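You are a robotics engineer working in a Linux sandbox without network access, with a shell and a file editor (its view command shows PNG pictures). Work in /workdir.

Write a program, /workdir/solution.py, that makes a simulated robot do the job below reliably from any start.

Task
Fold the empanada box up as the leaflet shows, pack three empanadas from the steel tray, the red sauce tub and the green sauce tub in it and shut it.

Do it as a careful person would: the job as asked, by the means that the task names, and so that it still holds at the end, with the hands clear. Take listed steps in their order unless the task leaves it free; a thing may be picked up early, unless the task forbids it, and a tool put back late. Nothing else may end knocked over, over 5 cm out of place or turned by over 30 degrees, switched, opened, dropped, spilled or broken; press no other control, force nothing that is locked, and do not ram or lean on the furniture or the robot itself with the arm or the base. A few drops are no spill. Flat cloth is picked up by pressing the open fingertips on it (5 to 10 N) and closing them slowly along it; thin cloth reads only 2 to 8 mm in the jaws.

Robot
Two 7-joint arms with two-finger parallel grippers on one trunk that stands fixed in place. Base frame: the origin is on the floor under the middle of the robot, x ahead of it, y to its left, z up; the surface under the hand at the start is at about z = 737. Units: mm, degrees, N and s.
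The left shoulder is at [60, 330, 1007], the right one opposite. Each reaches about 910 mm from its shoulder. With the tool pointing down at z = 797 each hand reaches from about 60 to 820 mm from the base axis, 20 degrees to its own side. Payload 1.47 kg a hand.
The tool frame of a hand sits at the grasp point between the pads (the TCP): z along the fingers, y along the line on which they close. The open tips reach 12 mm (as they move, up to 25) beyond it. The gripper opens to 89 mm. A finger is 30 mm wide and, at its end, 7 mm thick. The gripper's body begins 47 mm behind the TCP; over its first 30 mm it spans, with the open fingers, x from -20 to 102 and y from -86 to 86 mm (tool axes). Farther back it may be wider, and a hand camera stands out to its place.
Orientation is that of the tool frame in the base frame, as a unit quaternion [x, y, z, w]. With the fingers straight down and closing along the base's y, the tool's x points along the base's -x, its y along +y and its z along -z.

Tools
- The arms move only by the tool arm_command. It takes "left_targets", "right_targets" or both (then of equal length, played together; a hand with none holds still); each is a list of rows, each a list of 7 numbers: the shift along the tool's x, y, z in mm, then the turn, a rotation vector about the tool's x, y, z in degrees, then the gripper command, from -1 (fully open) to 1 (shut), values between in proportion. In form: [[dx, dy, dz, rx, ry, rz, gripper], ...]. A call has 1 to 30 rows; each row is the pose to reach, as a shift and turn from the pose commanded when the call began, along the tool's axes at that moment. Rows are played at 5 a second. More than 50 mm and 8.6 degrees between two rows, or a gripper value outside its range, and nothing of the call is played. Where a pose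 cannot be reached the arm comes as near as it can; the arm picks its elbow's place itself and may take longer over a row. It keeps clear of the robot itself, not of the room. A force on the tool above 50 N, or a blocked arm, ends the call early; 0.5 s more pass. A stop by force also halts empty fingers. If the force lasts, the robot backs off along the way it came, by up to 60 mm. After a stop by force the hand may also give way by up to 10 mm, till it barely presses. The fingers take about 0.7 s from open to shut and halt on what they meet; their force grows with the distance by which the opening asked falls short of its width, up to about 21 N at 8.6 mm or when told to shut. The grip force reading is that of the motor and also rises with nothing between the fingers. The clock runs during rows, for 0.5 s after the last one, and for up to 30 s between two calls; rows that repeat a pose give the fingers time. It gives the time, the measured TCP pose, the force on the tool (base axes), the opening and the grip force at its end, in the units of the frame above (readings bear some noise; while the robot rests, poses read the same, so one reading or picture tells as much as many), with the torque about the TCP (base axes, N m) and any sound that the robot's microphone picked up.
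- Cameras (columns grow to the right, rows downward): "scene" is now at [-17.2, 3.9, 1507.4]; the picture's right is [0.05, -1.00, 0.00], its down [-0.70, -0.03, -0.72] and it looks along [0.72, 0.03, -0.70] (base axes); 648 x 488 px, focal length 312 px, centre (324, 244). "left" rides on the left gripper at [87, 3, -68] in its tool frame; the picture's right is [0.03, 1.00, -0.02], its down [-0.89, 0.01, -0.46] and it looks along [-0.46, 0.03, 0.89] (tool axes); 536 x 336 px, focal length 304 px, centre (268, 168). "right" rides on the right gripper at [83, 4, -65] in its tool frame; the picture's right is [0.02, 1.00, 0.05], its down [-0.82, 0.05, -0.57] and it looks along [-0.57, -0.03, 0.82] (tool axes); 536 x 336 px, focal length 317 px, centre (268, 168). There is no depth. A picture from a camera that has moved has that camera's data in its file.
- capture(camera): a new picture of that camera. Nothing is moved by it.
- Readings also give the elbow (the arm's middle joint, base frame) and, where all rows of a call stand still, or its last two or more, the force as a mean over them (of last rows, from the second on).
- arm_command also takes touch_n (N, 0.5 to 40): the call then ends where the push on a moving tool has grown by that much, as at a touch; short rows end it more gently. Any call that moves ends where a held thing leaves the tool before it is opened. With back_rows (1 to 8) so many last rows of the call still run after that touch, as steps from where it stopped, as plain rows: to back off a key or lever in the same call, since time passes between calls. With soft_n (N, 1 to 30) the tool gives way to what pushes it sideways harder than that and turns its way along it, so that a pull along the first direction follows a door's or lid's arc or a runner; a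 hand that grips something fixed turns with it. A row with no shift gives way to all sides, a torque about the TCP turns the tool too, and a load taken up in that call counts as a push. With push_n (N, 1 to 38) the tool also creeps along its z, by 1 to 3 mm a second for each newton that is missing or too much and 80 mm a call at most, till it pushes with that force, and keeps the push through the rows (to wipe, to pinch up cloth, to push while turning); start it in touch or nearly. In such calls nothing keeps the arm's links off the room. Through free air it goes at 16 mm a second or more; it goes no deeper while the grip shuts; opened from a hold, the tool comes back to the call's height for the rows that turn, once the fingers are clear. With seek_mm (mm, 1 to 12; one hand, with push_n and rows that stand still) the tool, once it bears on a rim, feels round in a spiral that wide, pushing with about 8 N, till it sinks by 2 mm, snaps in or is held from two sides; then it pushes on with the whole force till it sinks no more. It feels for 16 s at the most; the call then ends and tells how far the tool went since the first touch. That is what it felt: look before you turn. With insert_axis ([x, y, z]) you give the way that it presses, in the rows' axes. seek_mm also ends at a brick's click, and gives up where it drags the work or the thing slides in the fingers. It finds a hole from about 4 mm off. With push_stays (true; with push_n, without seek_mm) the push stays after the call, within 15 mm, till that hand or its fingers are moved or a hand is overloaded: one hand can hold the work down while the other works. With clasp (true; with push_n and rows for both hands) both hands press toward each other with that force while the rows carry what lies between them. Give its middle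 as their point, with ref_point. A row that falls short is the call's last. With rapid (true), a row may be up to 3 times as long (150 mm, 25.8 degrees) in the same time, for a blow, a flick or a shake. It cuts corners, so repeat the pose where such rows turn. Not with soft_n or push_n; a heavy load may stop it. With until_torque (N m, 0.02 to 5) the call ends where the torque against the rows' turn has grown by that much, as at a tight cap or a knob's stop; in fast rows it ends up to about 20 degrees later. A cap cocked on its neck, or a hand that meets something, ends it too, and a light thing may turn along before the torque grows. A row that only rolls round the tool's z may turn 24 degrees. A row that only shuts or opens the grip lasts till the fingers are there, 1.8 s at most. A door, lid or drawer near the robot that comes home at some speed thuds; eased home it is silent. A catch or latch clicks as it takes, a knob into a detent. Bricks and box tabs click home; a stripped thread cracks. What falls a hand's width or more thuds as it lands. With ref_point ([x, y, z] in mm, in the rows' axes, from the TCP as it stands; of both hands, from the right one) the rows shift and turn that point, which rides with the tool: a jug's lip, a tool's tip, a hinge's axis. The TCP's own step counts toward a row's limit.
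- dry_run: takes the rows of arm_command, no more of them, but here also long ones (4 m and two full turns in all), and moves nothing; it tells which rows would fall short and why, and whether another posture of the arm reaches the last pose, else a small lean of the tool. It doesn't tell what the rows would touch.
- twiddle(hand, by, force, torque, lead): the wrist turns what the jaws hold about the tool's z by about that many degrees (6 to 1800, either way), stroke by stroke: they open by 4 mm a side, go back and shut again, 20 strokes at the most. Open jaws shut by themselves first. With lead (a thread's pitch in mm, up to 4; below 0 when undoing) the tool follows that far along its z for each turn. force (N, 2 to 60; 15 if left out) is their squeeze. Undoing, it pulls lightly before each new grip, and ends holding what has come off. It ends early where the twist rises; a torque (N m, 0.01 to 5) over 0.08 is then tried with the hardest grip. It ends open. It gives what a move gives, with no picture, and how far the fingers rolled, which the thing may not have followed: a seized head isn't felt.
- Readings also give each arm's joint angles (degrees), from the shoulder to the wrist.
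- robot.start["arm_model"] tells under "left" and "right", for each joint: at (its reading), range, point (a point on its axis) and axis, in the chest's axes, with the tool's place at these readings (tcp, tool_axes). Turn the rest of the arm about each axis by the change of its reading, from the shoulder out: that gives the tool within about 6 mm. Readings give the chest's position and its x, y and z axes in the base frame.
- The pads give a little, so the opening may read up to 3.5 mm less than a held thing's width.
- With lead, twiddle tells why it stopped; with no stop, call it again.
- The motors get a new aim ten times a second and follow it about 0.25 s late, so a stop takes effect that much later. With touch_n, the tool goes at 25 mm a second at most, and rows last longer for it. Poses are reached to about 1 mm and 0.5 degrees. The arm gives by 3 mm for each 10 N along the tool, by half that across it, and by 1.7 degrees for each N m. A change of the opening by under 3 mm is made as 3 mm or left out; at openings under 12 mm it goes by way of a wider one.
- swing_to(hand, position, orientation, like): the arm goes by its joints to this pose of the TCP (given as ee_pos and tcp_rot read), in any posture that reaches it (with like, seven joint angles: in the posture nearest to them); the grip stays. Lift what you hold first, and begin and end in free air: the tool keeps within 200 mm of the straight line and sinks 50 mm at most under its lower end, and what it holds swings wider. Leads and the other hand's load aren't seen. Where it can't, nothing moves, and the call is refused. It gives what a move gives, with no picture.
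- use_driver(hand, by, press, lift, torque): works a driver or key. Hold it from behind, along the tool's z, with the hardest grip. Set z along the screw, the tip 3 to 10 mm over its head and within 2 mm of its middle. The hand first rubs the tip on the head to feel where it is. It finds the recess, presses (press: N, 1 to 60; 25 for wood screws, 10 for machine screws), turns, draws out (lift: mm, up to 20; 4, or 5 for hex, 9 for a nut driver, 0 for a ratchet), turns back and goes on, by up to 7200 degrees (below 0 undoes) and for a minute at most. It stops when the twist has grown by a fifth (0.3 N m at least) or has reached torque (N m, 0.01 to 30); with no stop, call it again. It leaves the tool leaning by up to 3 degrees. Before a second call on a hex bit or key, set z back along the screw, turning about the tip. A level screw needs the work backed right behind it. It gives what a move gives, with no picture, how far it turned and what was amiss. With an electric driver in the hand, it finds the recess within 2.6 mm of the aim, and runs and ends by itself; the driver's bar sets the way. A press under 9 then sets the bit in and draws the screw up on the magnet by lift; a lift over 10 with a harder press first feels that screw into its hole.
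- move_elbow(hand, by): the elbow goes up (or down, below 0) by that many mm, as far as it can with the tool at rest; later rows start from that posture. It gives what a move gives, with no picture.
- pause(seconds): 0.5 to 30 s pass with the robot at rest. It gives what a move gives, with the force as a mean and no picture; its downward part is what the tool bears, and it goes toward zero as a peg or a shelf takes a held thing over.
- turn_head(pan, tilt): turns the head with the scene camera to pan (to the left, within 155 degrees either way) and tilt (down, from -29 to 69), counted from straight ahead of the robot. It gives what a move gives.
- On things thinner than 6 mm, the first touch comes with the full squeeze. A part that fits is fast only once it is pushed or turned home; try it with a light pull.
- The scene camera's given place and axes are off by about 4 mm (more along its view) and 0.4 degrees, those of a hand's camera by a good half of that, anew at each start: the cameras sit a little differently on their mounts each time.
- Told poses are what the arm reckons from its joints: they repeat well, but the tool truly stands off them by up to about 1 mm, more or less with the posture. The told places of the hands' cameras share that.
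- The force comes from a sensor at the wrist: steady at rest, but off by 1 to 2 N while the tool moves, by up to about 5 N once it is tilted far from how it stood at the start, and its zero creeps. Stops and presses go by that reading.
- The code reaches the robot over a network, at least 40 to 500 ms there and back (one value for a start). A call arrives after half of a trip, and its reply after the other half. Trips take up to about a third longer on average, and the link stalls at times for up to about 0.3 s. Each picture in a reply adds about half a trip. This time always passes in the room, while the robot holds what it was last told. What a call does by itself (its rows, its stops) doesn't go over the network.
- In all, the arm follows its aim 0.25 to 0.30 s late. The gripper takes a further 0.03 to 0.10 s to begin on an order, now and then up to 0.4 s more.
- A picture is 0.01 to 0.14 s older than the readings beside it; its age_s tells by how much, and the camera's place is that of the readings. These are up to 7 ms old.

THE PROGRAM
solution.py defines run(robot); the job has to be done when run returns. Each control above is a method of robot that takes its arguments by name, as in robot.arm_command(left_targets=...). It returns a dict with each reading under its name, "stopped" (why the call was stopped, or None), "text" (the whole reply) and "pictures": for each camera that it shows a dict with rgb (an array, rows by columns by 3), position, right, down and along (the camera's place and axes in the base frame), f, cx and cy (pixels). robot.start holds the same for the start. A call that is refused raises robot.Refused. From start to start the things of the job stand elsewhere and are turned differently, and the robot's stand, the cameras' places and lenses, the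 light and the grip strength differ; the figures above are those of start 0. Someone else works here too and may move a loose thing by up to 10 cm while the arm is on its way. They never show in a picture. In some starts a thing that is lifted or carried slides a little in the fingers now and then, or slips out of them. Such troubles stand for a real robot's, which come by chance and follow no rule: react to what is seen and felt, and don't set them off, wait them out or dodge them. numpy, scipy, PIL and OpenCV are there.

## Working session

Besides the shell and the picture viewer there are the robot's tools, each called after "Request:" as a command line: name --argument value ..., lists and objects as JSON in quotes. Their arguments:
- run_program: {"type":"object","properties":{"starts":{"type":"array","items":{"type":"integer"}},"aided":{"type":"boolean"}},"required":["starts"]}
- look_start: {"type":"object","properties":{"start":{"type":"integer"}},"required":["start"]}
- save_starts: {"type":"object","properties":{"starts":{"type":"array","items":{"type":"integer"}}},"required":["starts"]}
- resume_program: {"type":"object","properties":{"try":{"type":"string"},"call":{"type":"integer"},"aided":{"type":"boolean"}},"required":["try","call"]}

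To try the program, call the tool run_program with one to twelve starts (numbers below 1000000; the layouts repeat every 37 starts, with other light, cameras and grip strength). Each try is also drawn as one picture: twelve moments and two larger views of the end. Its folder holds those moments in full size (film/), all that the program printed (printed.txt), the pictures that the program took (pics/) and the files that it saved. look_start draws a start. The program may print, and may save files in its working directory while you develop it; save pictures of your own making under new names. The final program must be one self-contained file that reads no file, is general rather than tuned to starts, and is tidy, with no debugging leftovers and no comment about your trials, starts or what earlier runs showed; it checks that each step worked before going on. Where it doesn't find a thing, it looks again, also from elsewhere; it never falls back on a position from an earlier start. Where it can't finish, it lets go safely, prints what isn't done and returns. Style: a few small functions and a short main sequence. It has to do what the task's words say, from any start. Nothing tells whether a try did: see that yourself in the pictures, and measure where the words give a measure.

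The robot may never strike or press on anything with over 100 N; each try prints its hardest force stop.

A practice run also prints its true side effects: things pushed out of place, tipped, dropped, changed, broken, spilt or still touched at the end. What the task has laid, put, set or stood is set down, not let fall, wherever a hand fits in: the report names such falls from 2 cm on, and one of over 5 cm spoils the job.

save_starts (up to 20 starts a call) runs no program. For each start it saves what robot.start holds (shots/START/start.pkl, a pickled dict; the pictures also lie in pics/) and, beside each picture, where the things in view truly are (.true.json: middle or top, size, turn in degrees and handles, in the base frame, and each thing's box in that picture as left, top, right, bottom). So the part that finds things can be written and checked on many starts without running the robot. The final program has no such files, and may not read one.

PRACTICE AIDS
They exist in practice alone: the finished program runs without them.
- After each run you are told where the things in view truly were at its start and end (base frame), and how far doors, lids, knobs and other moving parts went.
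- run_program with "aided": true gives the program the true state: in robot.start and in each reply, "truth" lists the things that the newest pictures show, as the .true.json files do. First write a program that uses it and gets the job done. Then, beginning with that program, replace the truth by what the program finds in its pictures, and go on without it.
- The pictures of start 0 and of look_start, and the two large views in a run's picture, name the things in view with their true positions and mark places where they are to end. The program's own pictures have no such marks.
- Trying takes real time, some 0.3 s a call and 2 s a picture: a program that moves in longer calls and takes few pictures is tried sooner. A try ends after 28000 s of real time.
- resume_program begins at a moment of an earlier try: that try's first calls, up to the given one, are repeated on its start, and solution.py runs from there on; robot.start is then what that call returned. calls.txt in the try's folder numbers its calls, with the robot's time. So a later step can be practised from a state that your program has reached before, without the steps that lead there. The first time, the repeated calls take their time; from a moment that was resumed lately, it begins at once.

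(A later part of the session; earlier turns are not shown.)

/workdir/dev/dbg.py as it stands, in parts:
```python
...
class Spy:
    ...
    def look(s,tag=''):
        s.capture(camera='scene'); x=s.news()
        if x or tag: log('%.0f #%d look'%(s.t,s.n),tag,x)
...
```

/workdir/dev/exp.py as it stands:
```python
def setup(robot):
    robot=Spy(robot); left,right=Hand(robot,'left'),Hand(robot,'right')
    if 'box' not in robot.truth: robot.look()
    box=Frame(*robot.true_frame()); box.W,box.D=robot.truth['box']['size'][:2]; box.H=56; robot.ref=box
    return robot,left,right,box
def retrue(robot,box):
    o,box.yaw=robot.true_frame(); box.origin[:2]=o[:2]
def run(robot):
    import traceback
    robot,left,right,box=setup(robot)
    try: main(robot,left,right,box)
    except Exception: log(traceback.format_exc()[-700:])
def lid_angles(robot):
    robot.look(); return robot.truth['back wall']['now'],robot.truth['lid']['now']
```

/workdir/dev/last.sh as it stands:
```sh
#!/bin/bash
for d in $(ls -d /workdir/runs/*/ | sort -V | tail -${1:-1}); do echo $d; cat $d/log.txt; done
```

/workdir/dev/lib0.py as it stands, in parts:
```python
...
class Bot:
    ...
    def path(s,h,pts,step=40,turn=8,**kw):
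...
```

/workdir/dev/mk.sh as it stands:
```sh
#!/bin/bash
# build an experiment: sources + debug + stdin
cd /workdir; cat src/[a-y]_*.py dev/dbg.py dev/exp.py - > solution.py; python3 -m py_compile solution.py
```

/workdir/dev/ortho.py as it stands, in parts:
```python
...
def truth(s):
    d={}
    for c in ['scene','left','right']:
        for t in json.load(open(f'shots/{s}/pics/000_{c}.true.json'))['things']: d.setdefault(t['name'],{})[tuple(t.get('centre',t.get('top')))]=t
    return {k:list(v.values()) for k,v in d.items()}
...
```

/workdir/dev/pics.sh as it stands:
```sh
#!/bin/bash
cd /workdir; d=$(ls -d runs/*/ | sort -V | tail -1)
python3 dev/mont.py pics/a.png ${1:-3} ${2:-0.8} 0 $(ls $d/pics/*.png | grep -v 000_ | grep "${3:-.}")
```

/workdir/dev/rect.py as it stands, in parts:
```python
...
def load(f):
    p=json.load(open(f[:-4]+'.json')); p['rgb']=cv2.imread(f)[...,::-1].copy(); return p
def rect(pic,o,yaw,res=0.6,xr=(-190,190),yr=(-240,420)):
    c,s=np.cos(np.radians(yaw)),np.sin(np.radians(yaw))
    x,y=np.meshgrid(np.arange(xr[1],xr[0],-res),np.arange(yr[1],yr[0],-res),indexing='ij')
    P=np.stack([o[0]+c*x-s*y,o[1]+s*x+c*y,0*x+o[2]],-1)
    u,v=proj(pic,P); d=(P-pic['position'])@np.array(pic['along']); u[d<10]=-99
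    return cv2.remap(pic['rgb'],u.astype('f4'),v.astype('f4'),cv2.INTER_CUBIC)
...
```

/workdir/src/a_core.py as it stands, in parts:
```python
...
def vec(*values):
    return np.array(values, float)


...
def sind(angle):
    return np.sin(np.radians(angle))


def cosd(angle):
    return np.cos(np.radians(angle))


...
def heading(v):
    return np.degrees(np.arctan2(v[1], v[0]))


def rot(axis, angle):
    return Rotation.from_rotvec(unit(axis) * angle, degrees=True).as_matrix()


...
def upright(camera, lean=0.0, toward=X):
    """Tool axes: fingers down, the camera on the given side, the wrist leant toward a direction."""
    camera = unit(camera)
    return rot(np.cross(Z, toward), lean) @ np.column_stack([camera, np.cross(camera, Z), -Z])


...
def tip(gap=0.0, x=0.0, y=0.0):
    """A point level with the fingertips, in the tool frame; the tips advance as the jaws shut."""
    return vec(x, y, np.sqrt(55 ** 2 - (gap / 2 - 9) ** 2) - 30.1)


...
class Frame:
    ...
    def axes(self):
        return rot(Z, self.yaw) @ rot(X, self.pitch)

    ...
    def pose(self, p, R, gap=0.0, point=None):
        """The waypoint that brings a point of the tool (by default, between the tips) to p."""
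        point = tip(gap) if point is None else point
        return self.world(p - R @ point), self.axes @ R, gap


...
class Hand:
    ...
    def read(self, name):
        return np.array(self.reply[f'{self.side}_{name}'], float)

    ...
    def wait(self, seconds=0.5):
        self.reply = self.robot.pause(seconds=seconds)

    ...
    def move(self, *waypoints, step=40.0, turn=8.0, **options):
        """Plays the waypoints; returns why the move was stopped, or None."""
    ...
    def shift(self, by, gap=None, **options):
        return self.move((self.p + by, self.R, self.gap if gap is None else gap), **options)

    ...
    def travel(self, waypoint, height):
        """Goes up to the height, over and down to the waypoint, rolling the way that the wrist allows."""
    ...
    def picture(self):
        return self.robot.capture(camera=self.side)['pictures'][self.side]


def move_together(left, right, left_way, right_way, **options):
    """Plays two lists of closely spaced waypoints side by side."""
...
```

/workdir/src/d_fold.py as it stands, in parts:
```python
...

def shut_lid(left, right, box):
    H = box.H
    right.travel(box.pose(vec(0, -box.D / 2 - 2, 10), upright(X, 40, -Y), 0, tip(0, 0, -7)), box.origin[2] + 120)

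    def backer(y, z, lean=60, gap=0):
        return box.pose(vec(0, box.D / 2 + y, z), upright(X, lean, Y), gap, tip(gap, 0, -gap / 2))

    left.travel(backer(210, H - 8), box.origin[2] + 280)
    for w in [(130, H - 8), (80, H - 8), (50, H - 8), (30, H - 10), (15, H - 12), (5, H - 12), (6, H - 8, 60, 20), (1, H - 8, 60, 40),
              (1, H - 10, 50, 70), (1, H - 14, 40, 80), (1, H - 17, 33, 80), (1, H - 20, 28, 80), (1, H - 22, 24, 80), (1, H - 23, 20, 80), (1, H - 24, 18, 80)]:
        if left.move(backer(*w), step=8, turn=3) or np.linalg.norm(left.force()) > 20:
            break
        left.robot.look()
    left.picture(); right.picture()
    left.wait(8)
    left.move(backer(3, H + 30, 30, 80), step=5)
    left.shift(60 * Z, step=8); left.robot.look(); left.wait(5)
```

```bash
cd /workdir && for r in 030 031 032 037 038; do echo "=== $r"; sed -n '/^def main/,$p' runs/${r}_start0/solution.py; done; cat dev/rect.py dev/ortho.py dev/mont.py
```

```text
=== 030
def main(robot,left,right,box):
    def J(): log('J',left.read('joint angles').round(),left.read('elbow'),right.read('joint angles').round(),right.read('elbow'))
    for h in (left,right):
        try: h.unwind()
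        except robot.Refused as e: log(e)
    J(); robot.look()
    table=Frame((364.5,0,737),11.0)
    goal=Frame(table.world(vec(box.W/2+box.H-20,215,0)),9)
    drag_flat(left,right,box,goal); J()
    robot.look('goal '+fm(goal.origin)); retrue(robot,box)
    pin(left,box,vec(10,box.D/2-40,0),upright(X,15,Y)); retrue(robot,box)
    R=rot(X,20)@upright(Y,18,-X); crease=vec(-box.W/2,-box.D/2+30,0)
    way=pad_arc(box,crease,-X,R,70,np.r_[0:40:3,40:139:7],12)
    p,R,g=way[0]; p=p-box.axes@X*10
    right.travel((p+25*Z,R,g),850); right.move((p,R,g),step=8); right.move(way[0],step=3)
    right.move(*way); J()
    right.wait(8); robot.look()
    right.move(*way[::-1][:13]); right.shift(80*Z); robot.look()
    left.shift(30*Z,step=10)
    fold_far_side(left,right,box); robot.look(); J()
    for s in (1,-1):
        fold_ear(right,box,s,-1,upright(X,30,-Y)); robot.look(); J()
    robot.verbose=True
    roll_front(left,right,box); robot.look(); J()
    right.grip(40); robot.look()
=== 031
def main(robot,left,right,box):
    def J(): log('J',left.read('joint angles').round(),right.read('joint angles').round())
    left.gap=0
    right.move(box.pose(vec(0,2.5-box.D/2,14),upright(X),40,tip())); right.grip(0); left.grip(40); left.shift(70*Z)
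    fold_ear(left,box,1,1,upright(X,10,Y),158); robot.look()
    for ob,h in ((135,1),(135,1),(135,10),(135,50),(158,2)):
        fold_ear(left,box,-1,1,upright(X,10,Y),ob,h); left.picture(); robot.note('after',ob,h)
    J()
    robot.verbose=True
    raise_back(left,right,box); robot.look(); left.picture(); J()
=== 032
def main(robot,left,right,box):
    right.gap=0; robot.verbose=True
    fold_wing(left,box,1,lid_frame(box,*lid_angles(robot)),0)
    fold_wing(left,box,-1,lid_frame(box,*lid_angles(robot)),30)
    fold_flap(left,box,*lid_angles(robot)); robot.look()
=== 037
def main(robot,left,right,box):
    right.gap=0
    fold_flap(left,box,lid_frame(box,31,15)); robot.look()
    right.grip(40); right.shift(70*Z)
    left.travel((vec(350,560,1080),upright(X),40),1080); robot.look()
    right.travel((vec(600,-180,930),upright(X,20,-X),89),930); right.picture()
    e=[i for i in robot.items if i['name']=='empanada'][0]; t=[i for i in robot.items if i['name']!='empanada'][0]; log(e,t)
    a=rot(Z,e['yaw'])@X; c=vec(*e['centre'])
    right.travel((c+60*Z,upright(-a),89),880); right.picture()
    right.travel((c+45*Z,upright(a,40,a),89),880); right.picture()
    b=np.cross(a,Z)
    right.travel((c+45*Z,upright(b,40,b),89),880); right.picture()
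    right.travel((vec(*t['centre'])+45*Z,upright(-Y,40,-Y),89),880); right.picture()
    right.travel((vec(450,-300,1000),upright(X),89),1000); robot.look()
=== 038
def main(robot,left,right,box):
    robot.look(); items=sorted(robot.items,key=lambda i:(i['name'],i['centre'][0]))
    for e,last in zip(items,(53,49,45,48,40)):
        a=rot(Z,e['yaw'])@X; c=vec(*e['centre'][:2],743 if e['name']=='empanada' else 756)
        if e['name']!='empanada': a=-Y
        g=last+3*((68-last)//3)
        R=upright(-a)
        right.travel((c-R@tip(55),R,g),850); o=[]
        while g>last:
            g-=3; right.grip(g); o.append('%d:%.1f/%.1f'%(g,right.opening(),right.read('grip_force')))
        f0=right.force()
        why=right.shift(40*Z,step=8); right.wait(1); right.picture(); f1=right.force()
        now=min(robot.items,key=lambda i:np.linalg.norm(vec(*i['centre'][:2])-c[:2]))
        log(e['name'],' '.join(o),'F',fm(f0),'up',fm(f1),why,right.opening(),right.read('grip_force'),now['centre'],now['yaw'],now['tilt'])
        right.shift(-40*Z,step=8); right.grip(66); right.shift(50*Z)
import numpy as np,cv2,json,sys
sys.path.insert(0,'dev')
from ortho import proj
def load(f):
    p=json.load(open(f[:-4]+'.json')); p['rgb']=cv2.imread(f)[...,::-1].copy(); return p
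def rect(pic,o,yaw,res=0.6,xr=(-190,190),yr=(-240,420)):
    c,s=np.cos(np.radians(yaw)),np.sin(np.radians(yaw))
    x,y=np.meshgrid(np.arange(xr[1],xr[0],-res),np.arange(yr[1],yr[0],-res),indexing='ij')
    P=np.stack([o[0]+c*x-s*y,o[1]+s*x+c*y,0*x+o[2]],-1)
    u,v=proj(pic,P); d=(P-pic['position'])@np.array(pic['along']); u[d<10]=-99
    return cv2.remap(pic['rgb'],u.astype('f4'),v.astype('f4'),cv2.INTER_CUBIC)
if __name__=='__main__':
    import glob
    ims=[]
    for f in sorted(glob.glob('runs/002_start0/pics/*left.png')):
        p=load(f); im=rect(p,(548,227,739),-10,1.6); cv2.putText(im,f[-12:-9],(5,20),0,.7,(255,255,0),2); ims.append(im)
    while len(ims)%3: ims.append(ims[0]*0)
    cv2.imwrite('pics/a.png',np.vstack([np.hstack(ims[i:i+3]) for i in range(0,len(ims),3)])[...,::-1])
import numpy as np,cv2,pickle,json,sys
def proj(pic,P):
    d=P-np.array(pic['position']); z=d@np.array(pic['along'])
    return pic['cx']+pic['f']*(d@np.array(pic['right']))/z, pic['cy']+pic['f']*(d@np.array(pic['down']))/z
def truth(s):
    d={}
    for c in ['scene','left','right']:
        for t in json.load(open(f'shots/{s}/pics/000_{c}.true.json'))['things']: d.setdefault(t['name'],{})[tuple(t.get('centre',t.get('top')))]=t
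    return {k:list(v.values()) for k,v in d.items()}
if __name__=='__main__':
    ims=[]
    for s in map(int,sys.argv[1:]):
        st=pickle.load(open(f'shots/{s}/start.pkl','rb')); pic=st['pictures']['scene']; z=truth(s)['empanada box'][0]['foot_top_z'][0]
        xs=np.arange(1050,50,-3.);ys=np.arange(950,-500,-3.)
        P=np.stack([*np.meshgrid(xs,ys,indexing='ij'),np.full((len(xs),len(ys)),z)],-1)
        u,v=proj(pic,P); im=cv2.remap(pic['rgb'],u.astype('f4'),v.astype('f4'),cv2.INTER_LINEAR)
        for y in(330,-330): cv2.circle(im,(int((950-y)/3),int(990/3)),6,(255,0,0),-1); cv2.circle(im,(int((950-y)/3),int(990/3)),int(710/3),(255,0,0),1)
        cv2.putText(im,str(s),(5,25),0,1,(255,255,0),2); ims.append(im)
    while len(ims)%4: ims.append(ims[0]*0)
    cv2.imwrite('pics/a.png',np.vstack([np.hstack(ims[i:i+4]) for i in range(0,len(ims),4)])[...,::-1])
import sys
from PIL import Image, ImageDraw
# usage: mont.py out cols scale rot files...
out,cols,sc,rot=sys.argv[1],int(sys.argv[2]),float(sys.argv[3]),int(sys.argv[4]); fs=sys.argv[5:]
ims=[Image.open(f).convert('RGB').rotate(rot,expand=True) for f in fs]
ims=[i.resize((int(i.width*sc),int(i.height*sc)),Image.LANCZOS) for i in ims]
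w=max(i.width for i in ims);h=max(i.height for i in ims)
W=Image.new('RGB',(w*cols,h*((len(ims)+cols-1)//cols)))
for k,i in enumerate(ims):
    d=ImageDraw.Draw(i); d.rectangle((0,0,150,12),fill=(0,0,0)); d.text((2,0),fs[k].split('/')[-1],fill=(255,255,0))
    W.paste(i,(w*(k%cols),h*(k//cols)))
W.save(out)
```

View /workdir/start0/pics/000_scene.png

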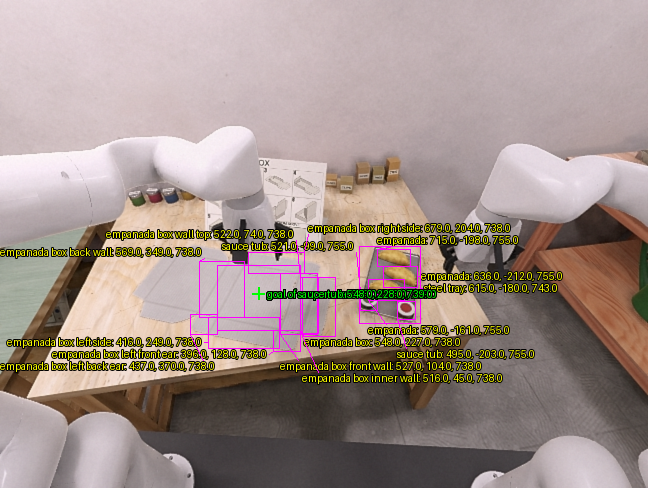

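```bash
cd /workdir && ls runs/037_start0 runs/037_start0/film runs/037_start0/pics | head -60; sed -n '236,244p' runs/037_start0/calls.txt; cat runs/036_start0/log.txt | tail -40
```

```text
runs/037_start0:
calls.txt
film
film.png
log.txt
pics
printed.txt
solution.py

runs/037_start0/film:
00_431s.png
01_431s.png
02_431s.png
03_454s.png
04_454s.png
05_454s.png
06_460s.png
07_460s.png
08_486s.png
09_504s.png
10_504s.png
11_504s.png

runs/037_start0/pics:
244_scene.json
244_scene.png
255_scene.json
255_scene.png
260_scene.json
260_scene.png
263_right.json
263_right.png
266_right.json
266_right.png
270_right.json
270_right.png
276_right.json
276_right.png
280_right.json
280_right.png
283_scene.json
283_scene.png
236 498.4 s arm_command
237 498.5 s capture
238 503.1 s arm_command
239 504.0 s arm_command
240 504.1 s capture
431 #1 look  box(474,241,738)y3 t0 fw=90 iw=96 lbe=94 llw=90 ls=89 l=15 lf=-28 rbe=92 rs=89 wt=84
Traceback (most recent call last):
  File "solution.py", line 490, in run
    try: main(robot,left,right,box)
         ~~~~^^^^^^^^^^^^^^^^^^^^^^
  File "solution.py", line 496, in main
    fold_flap(left,box,lid_frame(box,*lid_angles(robot))); robot.look()
                                      ~~~~~~~~~~^^^^^^^
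  File "solution.py", line 493, in lid_angles
    robot.look(); return robot.truth['back wall']['now'],robot.truth['lid']['now']
                         ~~~~~~~~~~~^^^^^^^^^^^^^
KeyError: 'back wall'
```

```bash
cd /workdir && cat runs/037_start0/calls.txt | sed -n '200,290p' | awk '{printf "%s %s %s; ", $1,$2,$4}'; python3 - <<'E'
from PIL import Image
im=Image.open('/workdir/runs/037_start0/pics/283_scene.png').crop((60,150,460,420)).resize((1000,675),Image.LANCZOS); im.save('/workdir/pics/a.png')
E
```

```text
200 427.7 arm_command; 201 428.8 arm_command; 202 430.7 arm_command; 203 430.9 capture; 204 434.4 arm_command; 205 435.3 arm_command; 206 436.8 arm_command; 207 438.3 arm_command; 208 443.6 arm_command; 209 448.3 pause; 210 451.4 arm_command; 211 452.7 arm_command; 212 454.2 arm_command; 213 454.3 capture; 214 455.5 arm_command; 215 456.7 arm_command; 216 458.6 arm_command; 217 459.5 arm_command; 218 459.6 capture; 219 462.8 arm_command; 220 463.7 arm_command; 221 463.8 capture; 222 466.8 arm_command; 223 467.9 arm_command; 224 468.0 capture; 225 472.8 arm_command; 226 474.7 arm_command; 227 475.9 arm_command; 228 476.0 capture; 229 480.8 arm_command; 230 485.5 arm_command; 231 486.6 arm_command; 232 487.9 arm_command; 233 488.0 capture; 234 492.8 arm_command; 235 497.1 arm_command; 236 498.4 arm_command; 237 498.5 capture; 238 503.1 arm_command; 239 504.0 arm_command; 240 504.1 capture; 
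```

View /workdir/pics/a.png

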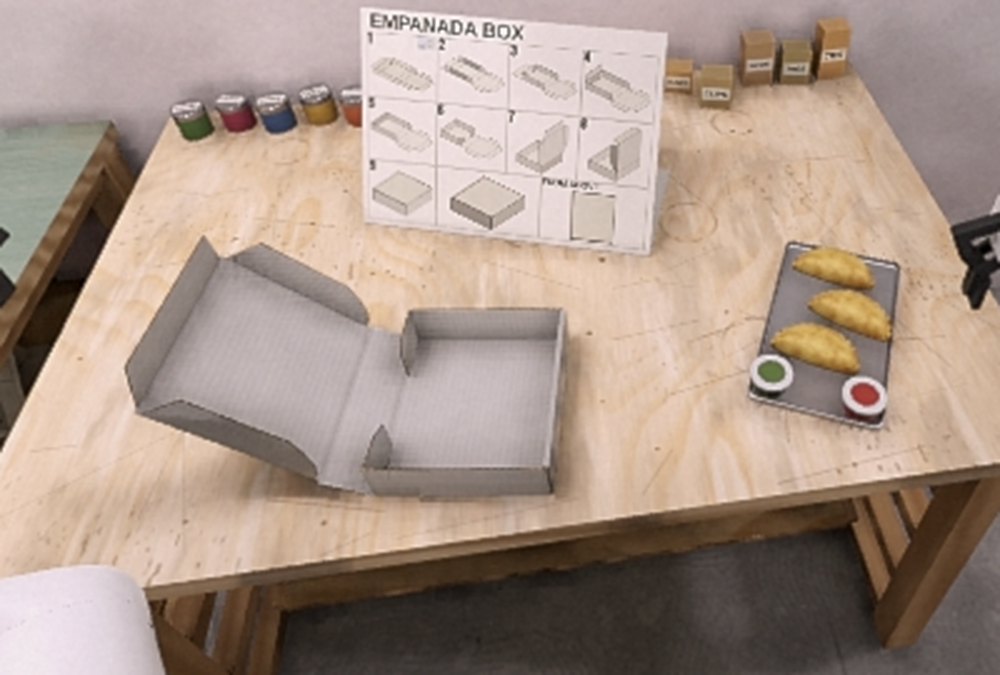

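```bash
cd /workdir && cut -c1-170 runs/035_start0/log.txt | tail -32; sed -n '/^def main/,$p' runs/035_start0/solution.py
```

```text
557 #1 l 0.2,75.3,73.2 F -0.2,-0.7,0.4 g80   bw=88 box(473,249,738)y2 t0 fw=90 lbe=91 llw=90 ls=89 l=92 lf=102 rbe=91 rlw=89 rs=89 wt=85
560 #2 l 5.8,18.2,79.1 F 0.2,3.6,-0.9 g88 stopped in row 11 (left hand): the force on the tool passed its limit at 59 N (the readings are from after the stop); the comman
560 #3 look  rs=90
563 #4 l 7.5,20.7,78.2 F -1.3,11.9,8.6 g74   l=92
ool's z of: [240.0, -140.0]
chest position: [-0.2, -0.1, 1006.9]
chest axes: [[1.0, 0.0, 0.0002], [0.0, 1.0, 0.0], [-0.0002, 0.0, 1.0]]
head pan, tilt: [2.6, 44.2]
stops so far: 1, the hardest at 59 N
566 #6 l 8.6,18.8,68.8 F -3.0,9.5,19.1 g82   

569 #8 l 9.0,16.4,64.4 F -6.1,6.4,33.0 g88   

572 #10 l 8.7,34.2,103.1 F -0.9,7.3,1.2 g12 stopped in row 14 (left hand): the held thing left the tool; the commanded pose is now the measured one  l=91
572 #11 look  box(490,202,738)y6 t0 l=76
578 #13 look  box(489,203,738)y6 t0 l=66
def main(robot,left,right,box):
    right.gap=0; robot.verbose=True; D,H=box.D,box.H
    left.move(box.pose(vec(0,D/2-60,H+2),upright(X),80,tip(80,0,40)),step=6,turn=3)
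    left.move(box.pose(vec(0,-D/2+35,H+2),upright(X),0),step=10); robot.look()
    for f in (8,20,33):
        left.move(*[(left.p,left.R,0)]*10,push_n=f); robot.look(); log(left.reply['text'][-200:] if f==8 else '')
    left.shift(60*Z,step=4); robot.look(); left.wait(5); robot.look()
```

```bash
cd /workdir && cat > dev/trays.py <<'E'
import sys,pickle,numpy as np,cv2
sys.path.insert(0,'dev')
from ortho import truth,proj
from rect import rect
ims=[]
for s in map(int,sys.argv[1:]):
    T=truth(s); tr=T['steel tray'][0]; st=pickle.load(open(f'shots/{s}/start.pkl','rb'))
    o=np.array(tr['centre'],float); o[2]+=10; yaw=tr['yaw']
    if tr['size'][0]<tr['size'][1]: yaw+=90
    yaw=(yaw+90)%180-90
    im=rect(st['pictures']['scene'],o,yaw,1.0,(-165,165),(-110,110)).copy()
    c,sn=np.cos(np.radians(yaw)),np.sin(np.radians(yaw))
    def px(P):
        d=P-o[:2]; x=d@[c,sn]; y=d@[-sn,c]; return np.stack([110-y,165-x],-1).round().astype(np.int32)
    for e in T['empanada']:
        a=np.radians(e['yaw']); R=np.array([[np.cos(a),np.sin(a)],[-np.sin(a),np.cos(a)]]); L,Wd=e['size'][:2]
        t=np.linspace(0,np.pi,20); P=np.c_[L/2*np.cos(t),Wd*np.sin(t)-Wd/2]
        cv2.polylines(im,[px(P@R+e['centre'][:2])],True,(0,0,255),1)
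        for sg in(1,-1):
            P=np.array([[-15,3],[15,3],[15,16],[-15,16]])+[0,Wd/2]; P=P*[1,sg]
            cv2.polylines(im,[px(P@R+e['centre'][:2])],True,(255,0,0),1)
    cv2.putText(im,str(s),(3,20),0,.7,(0,0,0),2); ims.append(im)
    print(s,T['empanada box'][0]['size'][:2],[e['size'] for e in T['empanada']],[e['size'][::2] for e in T['sauce tub']])
while len(ims)%6: ims.append(ims[0]*0)
cv2.imwrite('pics/a.png',np.vstack([np.hstack(ims[i:i+6]) for i in range(0,len(ims),6)])[...,::-1])
E
python3 dev/trays.py 0 1 2 3 4 5 6 7 8 9 10 11 | sed 's/\.0//g'
```

```text
0 [210, 191] [[107, 56, 29], [107, 56, 29], [107, 56, 29]] [[50, 29], [50, 29]]
1 [209, 200] [[105, 56, 30], [105, 56, 30], [105, 56, 30]] [[45, 28], [45, 28]]
2 [192, 192] [[105, 55, 27], [105, 55, 27], [105, 55, 27]] [[46, 31], [46, 31]]
3 [231, 197] [[100, 53, 30], [100, 53, 30], [100, 53, 30]] [[45, 32], [45, 32]]
4 [200, 203] [[100, 53, 29], [100, 53, 29], [100, 53, 29]] [[49, 32], [49, 32]]
5 [231, 176] [[106, 56, 31], [106, 56, 31], [106, 56, 31]] [[47, 31], [47, 31]]Traceback (most recent call last):
  File "/workdir/dev/trays.py", line 7, in <module>
    T=truth(s); tr=T['steel tray'][0]; st=pickle.load(open(f'shots/{s}/start.pkl','rb'))
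                   ~^^^^^^^^^^^^^^
KeyError: 'steel tray'
```

View /workdir/pics/a.png

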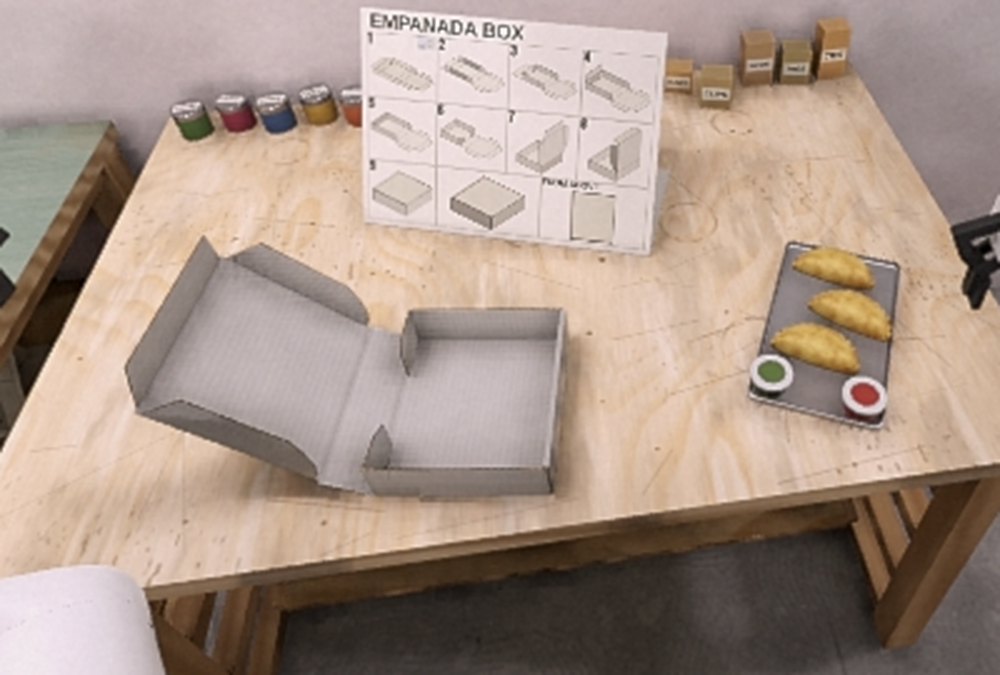

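```bash
cd /workdir && sed -i "s/tr=T\['steel tray'\]\[0\]; /T.setdefault('empanada',[]); T.setdefault('sauce tub',[]); tr=T.get('steel tray',[dict(centre=[500,-300,740],yaw=0,size=[2,1])])[0]; /" dev/trays.py && python3 dev/trays.py 0 1 2 3 4 5 6 7 8 9 10 11 | sed 's/\.0//g' | tail -6
```

```text
6 [225, 179] [[96, 51, 31], [96, 51, 31], [96, 51, 31]] [[44, 30], [44, 30]]
7 [206, 196] [[106, 56, 29], [106, 56, 29], [106, 56, 29]] [[44, 29], [44, 29]]
8 [199, 197] [[103, 54, 28], [103, 54, 28], [103, 54, 28]] [[46, 31], [46, 31]]
9 [214, 205] [[104, 55, 30], [104, 55, 30], [104, 55, 30]] [[49, 32], [49, 32]]
10 [233, 185] [[100, 53, 29], [100, 53, 29], [100, 53, 29]] [[48, 31], [48, 31]]
11 [225, 176] [[102, 54, 27], [102, 54, 27], [102, 54, 27]] [[46, 31], [46, 31]]
```

View /workdir/pics/a.png

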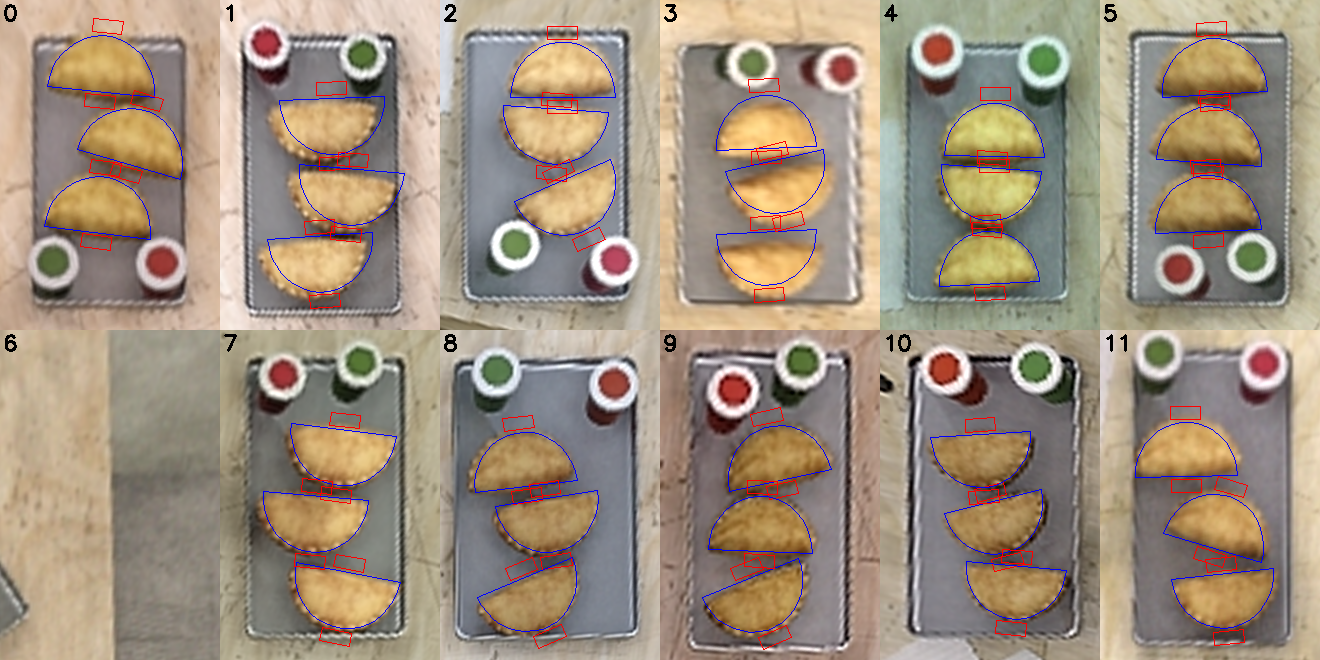

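```bash
cd /workdir && python3 - <<'E'
s=open('src/d_fold.py').read()
i=s.index('def shut_lid')
s=s[:i]+'''def shut_lid(left, right, box):
    hinge, lid, flap = vec(0, box.D / 2 + 1, box.H + 2.5), box.D - 8, box.H - 6

    def straddle(angle, back=0.0):
        """One finger on the back wall, the other on the lid."""
        low = np.interp(angle, (36, 90), (14, 24))
        far = np.sqrt(80 ** 2 - (low * sind(angle)) ** 2) - low * cosd(angle)
        lean = heading((far * sind(angle), low + far * cosd(angle)))
        return box.pose(hinge + vec(0, back, 1 - low), upright(X, lean, Y), 80, tip(80, 0, -40))

    def finger(y, z):
        return box.pose(vec(0, y - box.D / 2, box.H + z), upright(X, 40, -Y), 0, tip(0, 0, -7))

    right.travel(finger(-4, -12), box.origin[2] + 120)
    left.travel(straddle(36, 230), box.origin[2] + 300)
    for b in (150, 100, 60, 30, 10, 0):
        left.move(straddle(36, b), step=12); left.robot.look()
    above, inside = (np.degrees(np.arccos((flap + h) / lid)) for h in (9, -14))
    left.move(*[straddle(angle) for angle in np.linspace(36, above, 15)]); left.robot.look()
    right.move(finger(-50, -10), finger(-50, 45), step=10); right.picture()
    for w in ((-25, 45), (-5, 32), (14, 24)):
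        right.move(finger(*w), step=6); left.robot.look()
    right.picture()
    ts = np.linspace(0, 1, 9)[1:]
    move_together(left, right, [straddle(above + t * (inside - above)) for t in ts], [finger(14 - 5 * t, 24 - 9 * min(1, 2 * t)) for t in ts])
    left.robot.look(); right.picture()
    right.move(finger(-25, 18), finger(-25, -12), finger(-3, -12), step=8); left.robot.look()
    left.move(*[straddle(angle) for angle in np.linspace(inside, 91, 8)]); left.robot.look(); right.picture()
'''
open('src/d_fold.py','w').write(s)
E
dev/mk.sh <<'E'
def main(robot,left,right,box):
    robot.verbose=True
    shut_lid(left,right,box)
    left.wait(8)
    left.shift(box.axes@vec(0,15,15),step=4); left.shift(80*Z); robot.look(); right.shift(vec(0,-30,30)); left.wait(10); robot.look('end'); right.picture()
    left.wait(25); robot.look('end')
E
```

```text
(no output)
```

Request:
resume_program --try "037_start0" --call 240 --aided true

```text
start 0: the program ran to its end; ended at 596 s after 45 calls; force stops 0; side effects: none; picture: runs/039_start0/film.png
truly, at the start (base frame, mm): empanada box middle [548.0, 227.0, 738.0], turned -10.0 degrees; empanada middle [579.0, -161.0, 755.0], turned -111.0 degrees; empanada box inside top [548.0, 228.0, 739.0], turned -10.0 degrees; empanada middle [715.0, -198.0, 755.0], turned -110.0 degrees; empanada middle [636.0, -212.0, 755.0], turned -120.0 degrees; sauce tub middle [495.0, -203.0, 755.0], turned -88.0 degrees; sauce tub middle [521.0, -99.0, 755.0], turned -156.0 degrees; empanada box left side middle [416.0, 249.0, 738.0], turned to 0.0 degrees (shut 90.0, open 0.0); empanada box left front ear middle [396.0, 128.0, 738.0], turned to -0.0 degrees (shut 90.0, open 0.0); empanada box front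 wall middle [527.0, 104.0, 738.0], turned to -0.0 degrees (shut 90.0, open 0.0); empanada box wall top middle [522.0, 74.0, 738.0], turned to -0.0 degrees (shut 90.0, open 0.0); empanada box inner wall middle [516.0, 45.0, 738.0], turned to -0.0 degrees (shut 90.0, open 0.0); steel tray middle [615.0, -180.0, 743.0], turned -104.0 degrees; empanada box left back ear middle [437.0, 370.0, 738.0], turned to 0.0 degrees (shut 90.0, open 0.0); empanada box back wall middle [569.0, 349.0, 738.0], turned to -0.0 degrees (shut 90.0, open 0.0); empanada box right side middle [679.0, 204.0, 738.0], turned to 0.0 degrees (shut 90.0, open 0.0)
truly, at the end (base frame, mm): empanada box middle [474.0, 249.0, 738.0], turned 3.0 degrees; empanada box inside top [474.0, 250.0, 739.0], turned 3.0 degrees; sauce tub middle [495.0, -203.0, 755.0], turned -88.0 degrees; sauce tub middle [521.0, -99.0, 755.0], turned -156.0 degrees; empanada box wall top middle [479.0, 155.0, 794.0], turned to 84.4 degrees (shut 90.0, open 0.0); empanada box lid middle [473.0, 271.0, 843.0], turned to 63.2 degrees (shut 90.0, open 0.0); empanada box front wall middle [479.0, 153.0, 766.0], turned to 89.5 degrees (shut 90.0, open 0.0); empanada box inner wall middle [479.0, 158.0, 767.0], turned to 94.8 degrees (shut 90.0, open 0.0); empanada box lid flap middle [478.0, 171.0, 880.0], turned to 57.8 degrees (shut 90.0, open 0.0); empanada box back wall middle [469.0, 347.0, 766.0], turned to 85.1 degrees (shut 90.0, open 0.0); empanada box left lid wing middle [372.0, 251.0, 825.0], turned to 90.5 degrees (shut 90.0, open 0.0); empanada box left back ear middle [393.0, 339.0, 766.0], turned to 89.3 degrees (shut 90.0, open 0.0); empanada box left side middle [369.0, 244.0, 766.0], turned to 89.0 degrees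 (shut 90.0, open 0.0); steel tray middle [615.0, -180.0, 743.0], turned -104.0 degrees; box leaflet middle [850.0, 253.0, 869.0], turned -97.0 degrees
truly, parts that move: empanada box left side turns from 90 (shut) to 0 (open) degrees: 0 at the start, 0 to 89 on the way, 89 at the end; empanada box left front ear turns from 90 (shut) to 0 (open) degrees: -0 at the start, -0 to -0 on the way, -0 at the end; empanada box front wall turns from 90 (shut) to 0 (open) degrees: -0 at the start, -0 to 89.6 on the way, 89.5 at the end; empanada box wall top turns from 90 (shut) to 0 (open) degrees: -0 at the start, -0 to 84.4 on the way, 84.4 at the end; empanada box inner wall turns from 90 (shut) to 0 (open) degrees: -0 at the start, -0 to 94.9 on the way, 94.8 at the end; empanada box left back ear turns from 90 (shut) to 0 (open) degrees: 0 at the start, 0 to 94.4 on the way, 89.3 at the end; empanada box back wall turns from 90 (shut) to 0 (open) degrees: -0 at the start, -0 to 90.5 on the way, 85.1 at the end; empanada box right side turns from 90 (shut) to 0 (open) degrees: 0 at the start, 0 to 89 on the way, 89 at the end
```

```bash
cd /workdir && dev/last.sh | cut -c1-150 && dev/pics.sh 3 0.8 right
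```

```text
/workdir/runs/039_start0/
508 #1 r -1.7,-120.8,120.0 F 0.1,-0.8,0.2 g0   bw=28 box(474,240,738)y3 t0 fw=90 lbe=94 llw=90 ls=89 l=16 lf=54 rbe=92 rlw=89 rs=89 wt=84
509 #2 r 0.5,-120.2,57.7 F -0.0,-0.5,0.3 g0   
511 #3 l 0.1,320.1,299.7 F 0.4,0.3,-0.7 g80   
513 #4 l -0.1,318.9,88.0 F 0.3,0.2,-1.0 g80   
515 #5 l -0.3,239.3,88.1 F 0.5,0.4,-0.8 g80   bw=39 l=17
517 #7 l -0.4,189.4,88.6 F 0.4,0.7,-0.5 g80   bw=51 box(474,237,738)y3 t0 l=21 lf=53
519 #9 l -0.7,149.2,88.9 F 0.5,0.4,-0.7 g80   bw=66 l=26
520 #11 l -0.5,118.7,88.9 F 0.2,0.7,-0.9 g80   bw=80 l=29
522 #13 l -0.5,99.6,88.5 F 0.2,0.2,-0.3 g80   bw=87 l=31
523 #15 l -0.2,89.1,88.5 F -0.1,0.9,-1.1 g80   bw=90 l=32
527 #17 l 1.0,71.5,78.3 F -0.5,2.0,6.8 g82   bw=86 box(475,236,738)y3 t0 lbe=90 l=68 lf=36
527 #18 look  l=69 lf=30
530 #19 r 0.1,-166.2,115.0 F -0.2,-0.4,0.3 g0   bw=90 box(474,235,738)y3 t0 l=67 lf=42
532 #21 r 0.4,-141.9,114.8 F -0.1,-2.3,-0.3 g0   iw=95 l=65 lf=51
534 #23 r 0.4,-122.4,100.4 F 0.5,-2.7,-1.5 g0   bw=89 lf=82
535 #25 r 0.2,-102.0,93.9 F 0.6,-2.0,-2.0 g0   bw=90 box(475,235,738)y3 t0 l=64 lf=108
535 #26 look  l=63 lf=109
538 #28 l 0.3,67.8,71.5 F -0.4,0.9,2.8 g80   bw=89 l=74 lf=104
538 #28 r 0.3,-108.4,85.2 F 0.7,-1.9,-0.2 g0   
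542 #31 r 0.3,-120.2,57.0 F 1.1,-2.0,-0.7 g0   bw=90 box(475,240,738)y3 t0 lf=74
545 #33 l 1.5,64.6,67.7 F -2.2,5.6,10.4 g88   bw=88 box(476,240,749)y3 t7 l=88 lf=55
556 #37 l -0.0,77.8,78.1 F 0.6,0.7,0.8 g80 stopped in row 6 (left hand): the held thing left the tool; the commanded pose is now the measured one  bw=
557 #38 l -0.3,77.3,157.9 F -0.0,-0.3,-0.2 g80   bw=85 lbe=89 l=63
559 #40 r -2.5,-148.0,88.3 F -0.1,-0.3,0.5 g0   
569 #42 look end 
595 #45 look end 
```

View /workdir/pics/a.png

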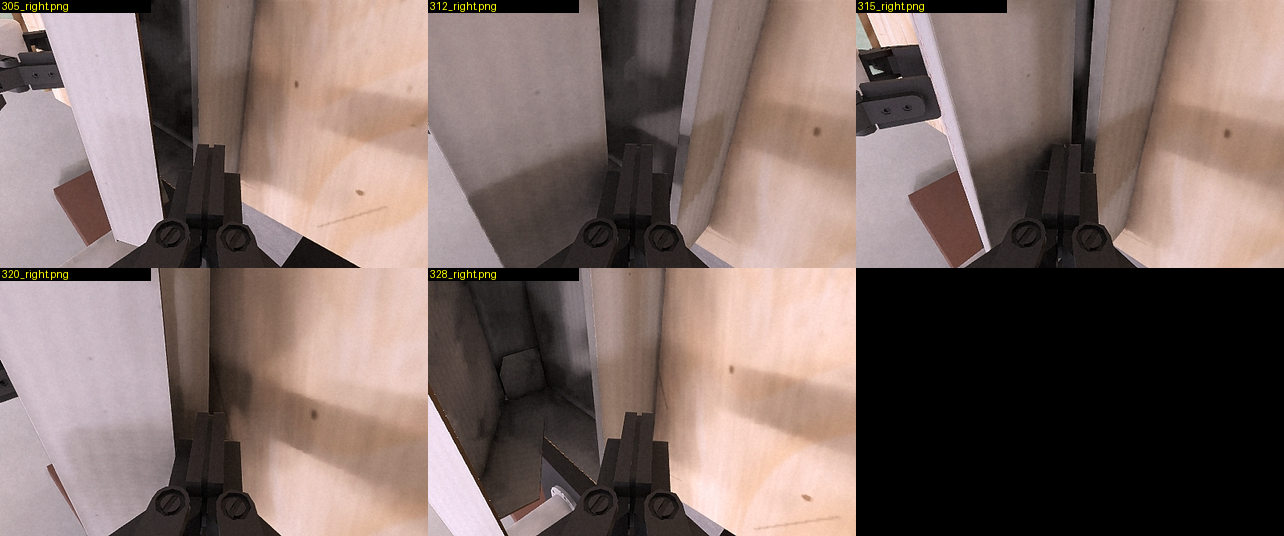

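```bash
cd /workdir && python3 - <<'E'
s=open('src/d_fold.py').read()
i=s.index('def shut_lid')
s=s[:i]+'''def span(box, front, back):
    """The waypoint that puts the two fingertips on two points of the box's middle plane."""
    line = back - front
    return box.pose((front + back) / 2, upright(X, heading(line[1:]), -Y), np.linalg.norm(line))


def shut_lid(left, right, box):
    hinge, lid, flap = vec(0, box.D / 2 + 1, box.H + 3), box.D - 6, box.H - 6

    def on_lid(angle, far):
        return hinge + rot(X, angle) @ Z * far

    def straddle(angle, back=0.0):
        """One finger on the back wall, the other on the lid."""
        low = np.interp(angle, (36, 90), (14, 24))
        far = np.sqrt(80 ** 2 - (low * sind(angle)) ** 2) - low * cosd(angle)
        return span(box, on_lid(angle, far) + back * Y, hinge - low * Z + back * Y)

    def cup(height, inset):
        """One finger holds the lid's edge at this height over the walls, the other bends the flap."""
        angle = np.degrees(np.arccos(height / lid))
        edge = on_lid(angle, lid)
        down = np.sqrt(max((flap - 14) ** 2 - (edge[1] + box.D / 2 - inset) ** 2, 0))
        return span(box, vec(0, inset - box.D / 2, max(edge[2] - down, box.H + 11)), on_lid(angle, lid - 28))

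    right.travel(box.pose(vec(0, -box.D / 2 - 2, box.H - 12), upright(X, 55, -Y), 0, tip(0, 0, -7)), box.origin[2] + 120)
    left.travel(straddle(36, 230), box.origin[2] + 300)
    left.move(straddle(36), step=14)
    left.move(*[straddle(angle) for angle in np.linspace(36, 72, 13)]); left.robot.look()
    right.move((right.p - 45 * box.axes @ Y, right.R, 0), cup(flap + 40, -30), step=12); right.picture()
    for w in ((flap + 9, -14), (flap + 9, -8), (flap + 9, 2), (flap + 9, 13), (flap, 12), (flap - 15, 9), (15, 6), (10, -15), (0, -15)):
        right.move(cup(*w), step=5, turn=4); left.robot.look()
        if w[1] > 5: right.picture()
    right.picture()
'''
open('src/d_fold.py','w').write(s)
E
dev/mk.sh <<'E'
def main(robot,left,right,box):
    robot.verbose=True
    shut_lid(left,right,box)
    left.wait(8)
    for k in range(2): right.shift(20*Z,step=4)
    robot.look()
    left.shift(box.axes@vec(0,15,15),step=4); left.shift(80*Z); robot.look(); left.wait(10); robot.look('end'); right.picture()
    left.wait(25); robot.look('end')
E
```

```text
(no output)
```

Request:
resume_program --try "037_start0" --call 240 --aided true

```text
start 0: the program ran to its end; ended at 597 s after 44 calls; force stops 1, the hardest at 51 N; side effects: eb box flap is still touched; picture: runs/040_start0/film.png
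truly, at the start (base frame, mm): empanada box middle [548.0, 227.0, 738.0], turned -10.0 degrees; empanada middle [579.0, -161.0, 755.0], turned -111.0 degrees; empanada box inside top [548.0, 228.0, 739.0], turned -10.0 degrees; empanada middle [715.0, -198.0, 755.0], turned -110.0 degrees; empanada middle [636.0, -212.0, 755.0], turned -120.0 degrees; sauce tub middle [495.0, -203.0, 755.0], turned -88.0 degrees; sauce tub middle [521.0, -99.0, 755.0], turned -156.0 degrees; empanada box left side middle [416.0, 249.0, 738.0], turned to 0.0 degrees (shut 90.0, open 0.0); empanada box left front ear middle [396.0, 128.0, 738.0], turned to -0.0 degrees (shut 90.0, open 0.0); empanada box front wall middle [527.0, 104.0, 738.0], turned to -0.0 degrees (shut 90.0, open 0.0); empanada box wall top middle [522.0, 74.0, 738.0], turned to -0.0 degrees (shut 90.0, open 0.0); empanada box inner wall middle [516.0, 45.0, 738.0], turned to -0.0 degrees (shut 90.0, open 0.0); steel tray middle [615.0, -180.0, 743.0], turned -104.0 degrees; empanada box left back ear middle [437.0, 370.0, 738.0], turned to 0.0 degrees (shut 90.0, open 0.0); empanada box back wall middle [569.0, 349.0, 738.0], turned to -0.0 degrees (shut 90.0, open 0.0); empanada box right side middle [679.0, 204.0, 738.0], turned to 0.0 degrees (shut 90.0, open 0.0)
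truly, at the end (base frame, mm): empanada box middle [481.0, 265.0, 738.0], turned 5.0 degrees; empanada middle [579.0, -161.0, 755.0], turned -111.0 degrees; empanada middle [636.0, -212.0, 755.0], turned -120.0 degrees; sauce tub middle [495.0, -203.0, 755.0], turned -88.0 degrees; sauce tub middle [521.0, -99.0, 755.0], turned -156.0 degrees; empanada box lid flap middle [487.0, 203.0, 887.0], turned to 84.4 degrees (shut 90.0, open 0.0); empanada box lid middle [479.0, 292.0, 849.0], turned to 59.0 degrees (shut 90.0, open 0.0); empanada box wall top middle [490.0, 171.0, 794.0], turned to 85.1 degrees (shut 90.0, open 0.0); empanada box back wall middle [472.0, 363.0, 766.0], turned to 84.2 degrees (shut 90.0, open 0.0); empanada box inner wall middle [490.0, 174.0, 767.0], turned to 94.2 degrees (shut 90.0, open 0.0); empanada box front wall middle [491.0, 169.0, 766.0], turned to 89.5 degrees (shut 90.0, open 0.0); empanada box left lid wing middle [379.0, 266.0, 833.0], turned to 89.7 degrees (shut 90.0, open 0.0); empanada box left back ear middle [397.0, 351.0, 766.0], turned to 89.3 degrees (shut 90.0, open 0.0); empanada box right side middle [587.0, 275.0, 766.0], turned to 89.0 degrees (shut 90.0, open 0.0); empanada box left side middle [376.0, 255.0, 766.0], turned to 89.0 degrees (shut 90.0, open 0.0); box leaflet middle [850.0, 253.0, 869.0], turned -97.0 degrees
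truly, parts that move: empanada box left side turns from 90 (shut) to 0 (open) degrees: 0 at the start, 0 to 89 on the way, 89 at the end; empanada box left front ear turns from 90 (shut) to 0 (open) degrees: -0 at the start, -0 to -0 on the way, -0 at the end; empanada box front wall turns from 90 (shut) to 0 (open) degrees: -0 at the start, -0 to 89.5 on the way, 89.5 at the end; empanada box wall top turns from 90 (shut) to 0 (open) degrees: -0 at the start, -0 to 85.1 on the way, 85.1 at the end; empanada box inner wall turns from 90 (shut) to 0 (open) degrees: -0 at the start, -0 to 94.9 on the way, 94.2 at the end; empanada box left back ear turns from 90 (shut) to 0 (open) degrees: 0 at the start, 0 to 94.4 on the way, 89.3 at the end; empanada box back wall turns from 90 (shut) to 0 (open) degrees: -0 at the start, -0 to 90.5 on the way, 84.2 at the end; empanada box right side turns from 90 (shut) to 0 (open) degrees: 0 at the start, 0 to 89 on the way, 89 at the end
```

```bash
cd /workdir && dev/last.sh | cut -c1-150 && dev/pics.sh 4 0.6 right
```

```text
/workdir/runs/040_start0/
508 #1 r -2.1,-121.8,120.1 F -0.4,-0.8,0.2 g0   bw=28 box(474,240,738)y3 t0 fw=90 lbe=94 llw=90 ls=89 l=16 lf=54 rbe=92 rlw=89 rs=89 wt=84
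509 #2 r -0.3,-121.9,51.3 F -0.3,-0.4,0.4 g0   
511 #3 l 0.3,319.7,300.5 F 0.2,0.7,-0.7 g80   
514 #4 l 0.5,320.4,87.4 F 0.3,0.2,-1.1 g80   
518 #5 l 0.4,90.5,87.9 F 0.5,0.8,-0.9 g80   bw=90 box(474,238,738)y3 t0 l=32
522 #6 l 0.7,71.4,73.7 F -0.4,0.1,-0.1 g80   l=69 lf=53
526 #8 r 7.1,-90.1,160.4 F -3.0,-20.5,7.0 g81   bw=84 box(481,237,760)y5 t14 lbe=89 l=60 lf=111
528 #10 r 4.8,-87.6,129.1 F -0.1,-7.8,5.2 g57   bw=86 box(478,234,759)y4 t13 iw=95 l=66 lf=122
528 #11 look  l=67
530 #12 r 1.7,-86.6,121.7 F 0.2,-3.3,0.7 g54   bw=85 box(476,232,752)y3 t9 l=64 lf=129
532 #14 r 0.4,-84.1,116.3 F -0.2,-1.3,-1.2 g47   bw=84 box(475,231,738)y3 t0 l=57 lf=137
533 #16 r 0.8,-83.6,112.5 F 0.3,-1.2,-1.2 g40   bw=85 box(476,231,738)y3 t0 l=56 lf=134
535 #19 r 0.9,-85.7,104.0 F 0.0,-1.5,-0.1 g40   l=59 lf=135 rbe=89
536 #22 r 0.6,-86.6,97.1 F -0.8,-2.5,1.0 g37   bw=86 box(476,231,738)y4 t0 lbe=90 l=60 lf=136 rbe=90
538 #25 r 6.1,-81.8,108.4 F -5.1,-16.4,18.0 g30   bw=87 box(480,241,768)y5 t19 lbe=89 l=78 lf=114 rbe=89
541 #28 r 9.3,-82.5,116.6 F 0.1,-2.3,3.0 g50 stopped in row 5 (right hand): the force on the tool passed its limit at 51 N (the readings are from afte
541 #29 look  box(481,245,760)y5 t13 l=72 lf=115
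543 #30 r 15.3,-70.8,132.4 F 0.4,-2.7,2.9 g49 stopped in row 7 (right hand): the arm was blocked; the commanded pose is now the measured one  bw=87 bo
543 #31 look  box(482,253,768)y4 t18 lf=114
554 #34 r 15.3,-72.7,151.8 F -0.2,-1.6,0.1 g50   bw=86 box(483,251,757)y5 t11 l=69 lf=118
556 #35 r 14.8,-71.9,172.7 F 0.0,-1.8,0.2 g50   box(483,250,755)y5 t10 l=67 lf=101
558 #37 l 5.3,111.6,86.0 F -0.3,1.2,0.0 g80   bw=84 box(482,261,738)y5 t0 l=59 lf=97
560 #38 l 5.4,111.6,165.1 F 0.4,-0.0,-0.8 g80   box(481,265,738)y5 t0 lf=84
571 #41 look end 
597 #44 look end 
```

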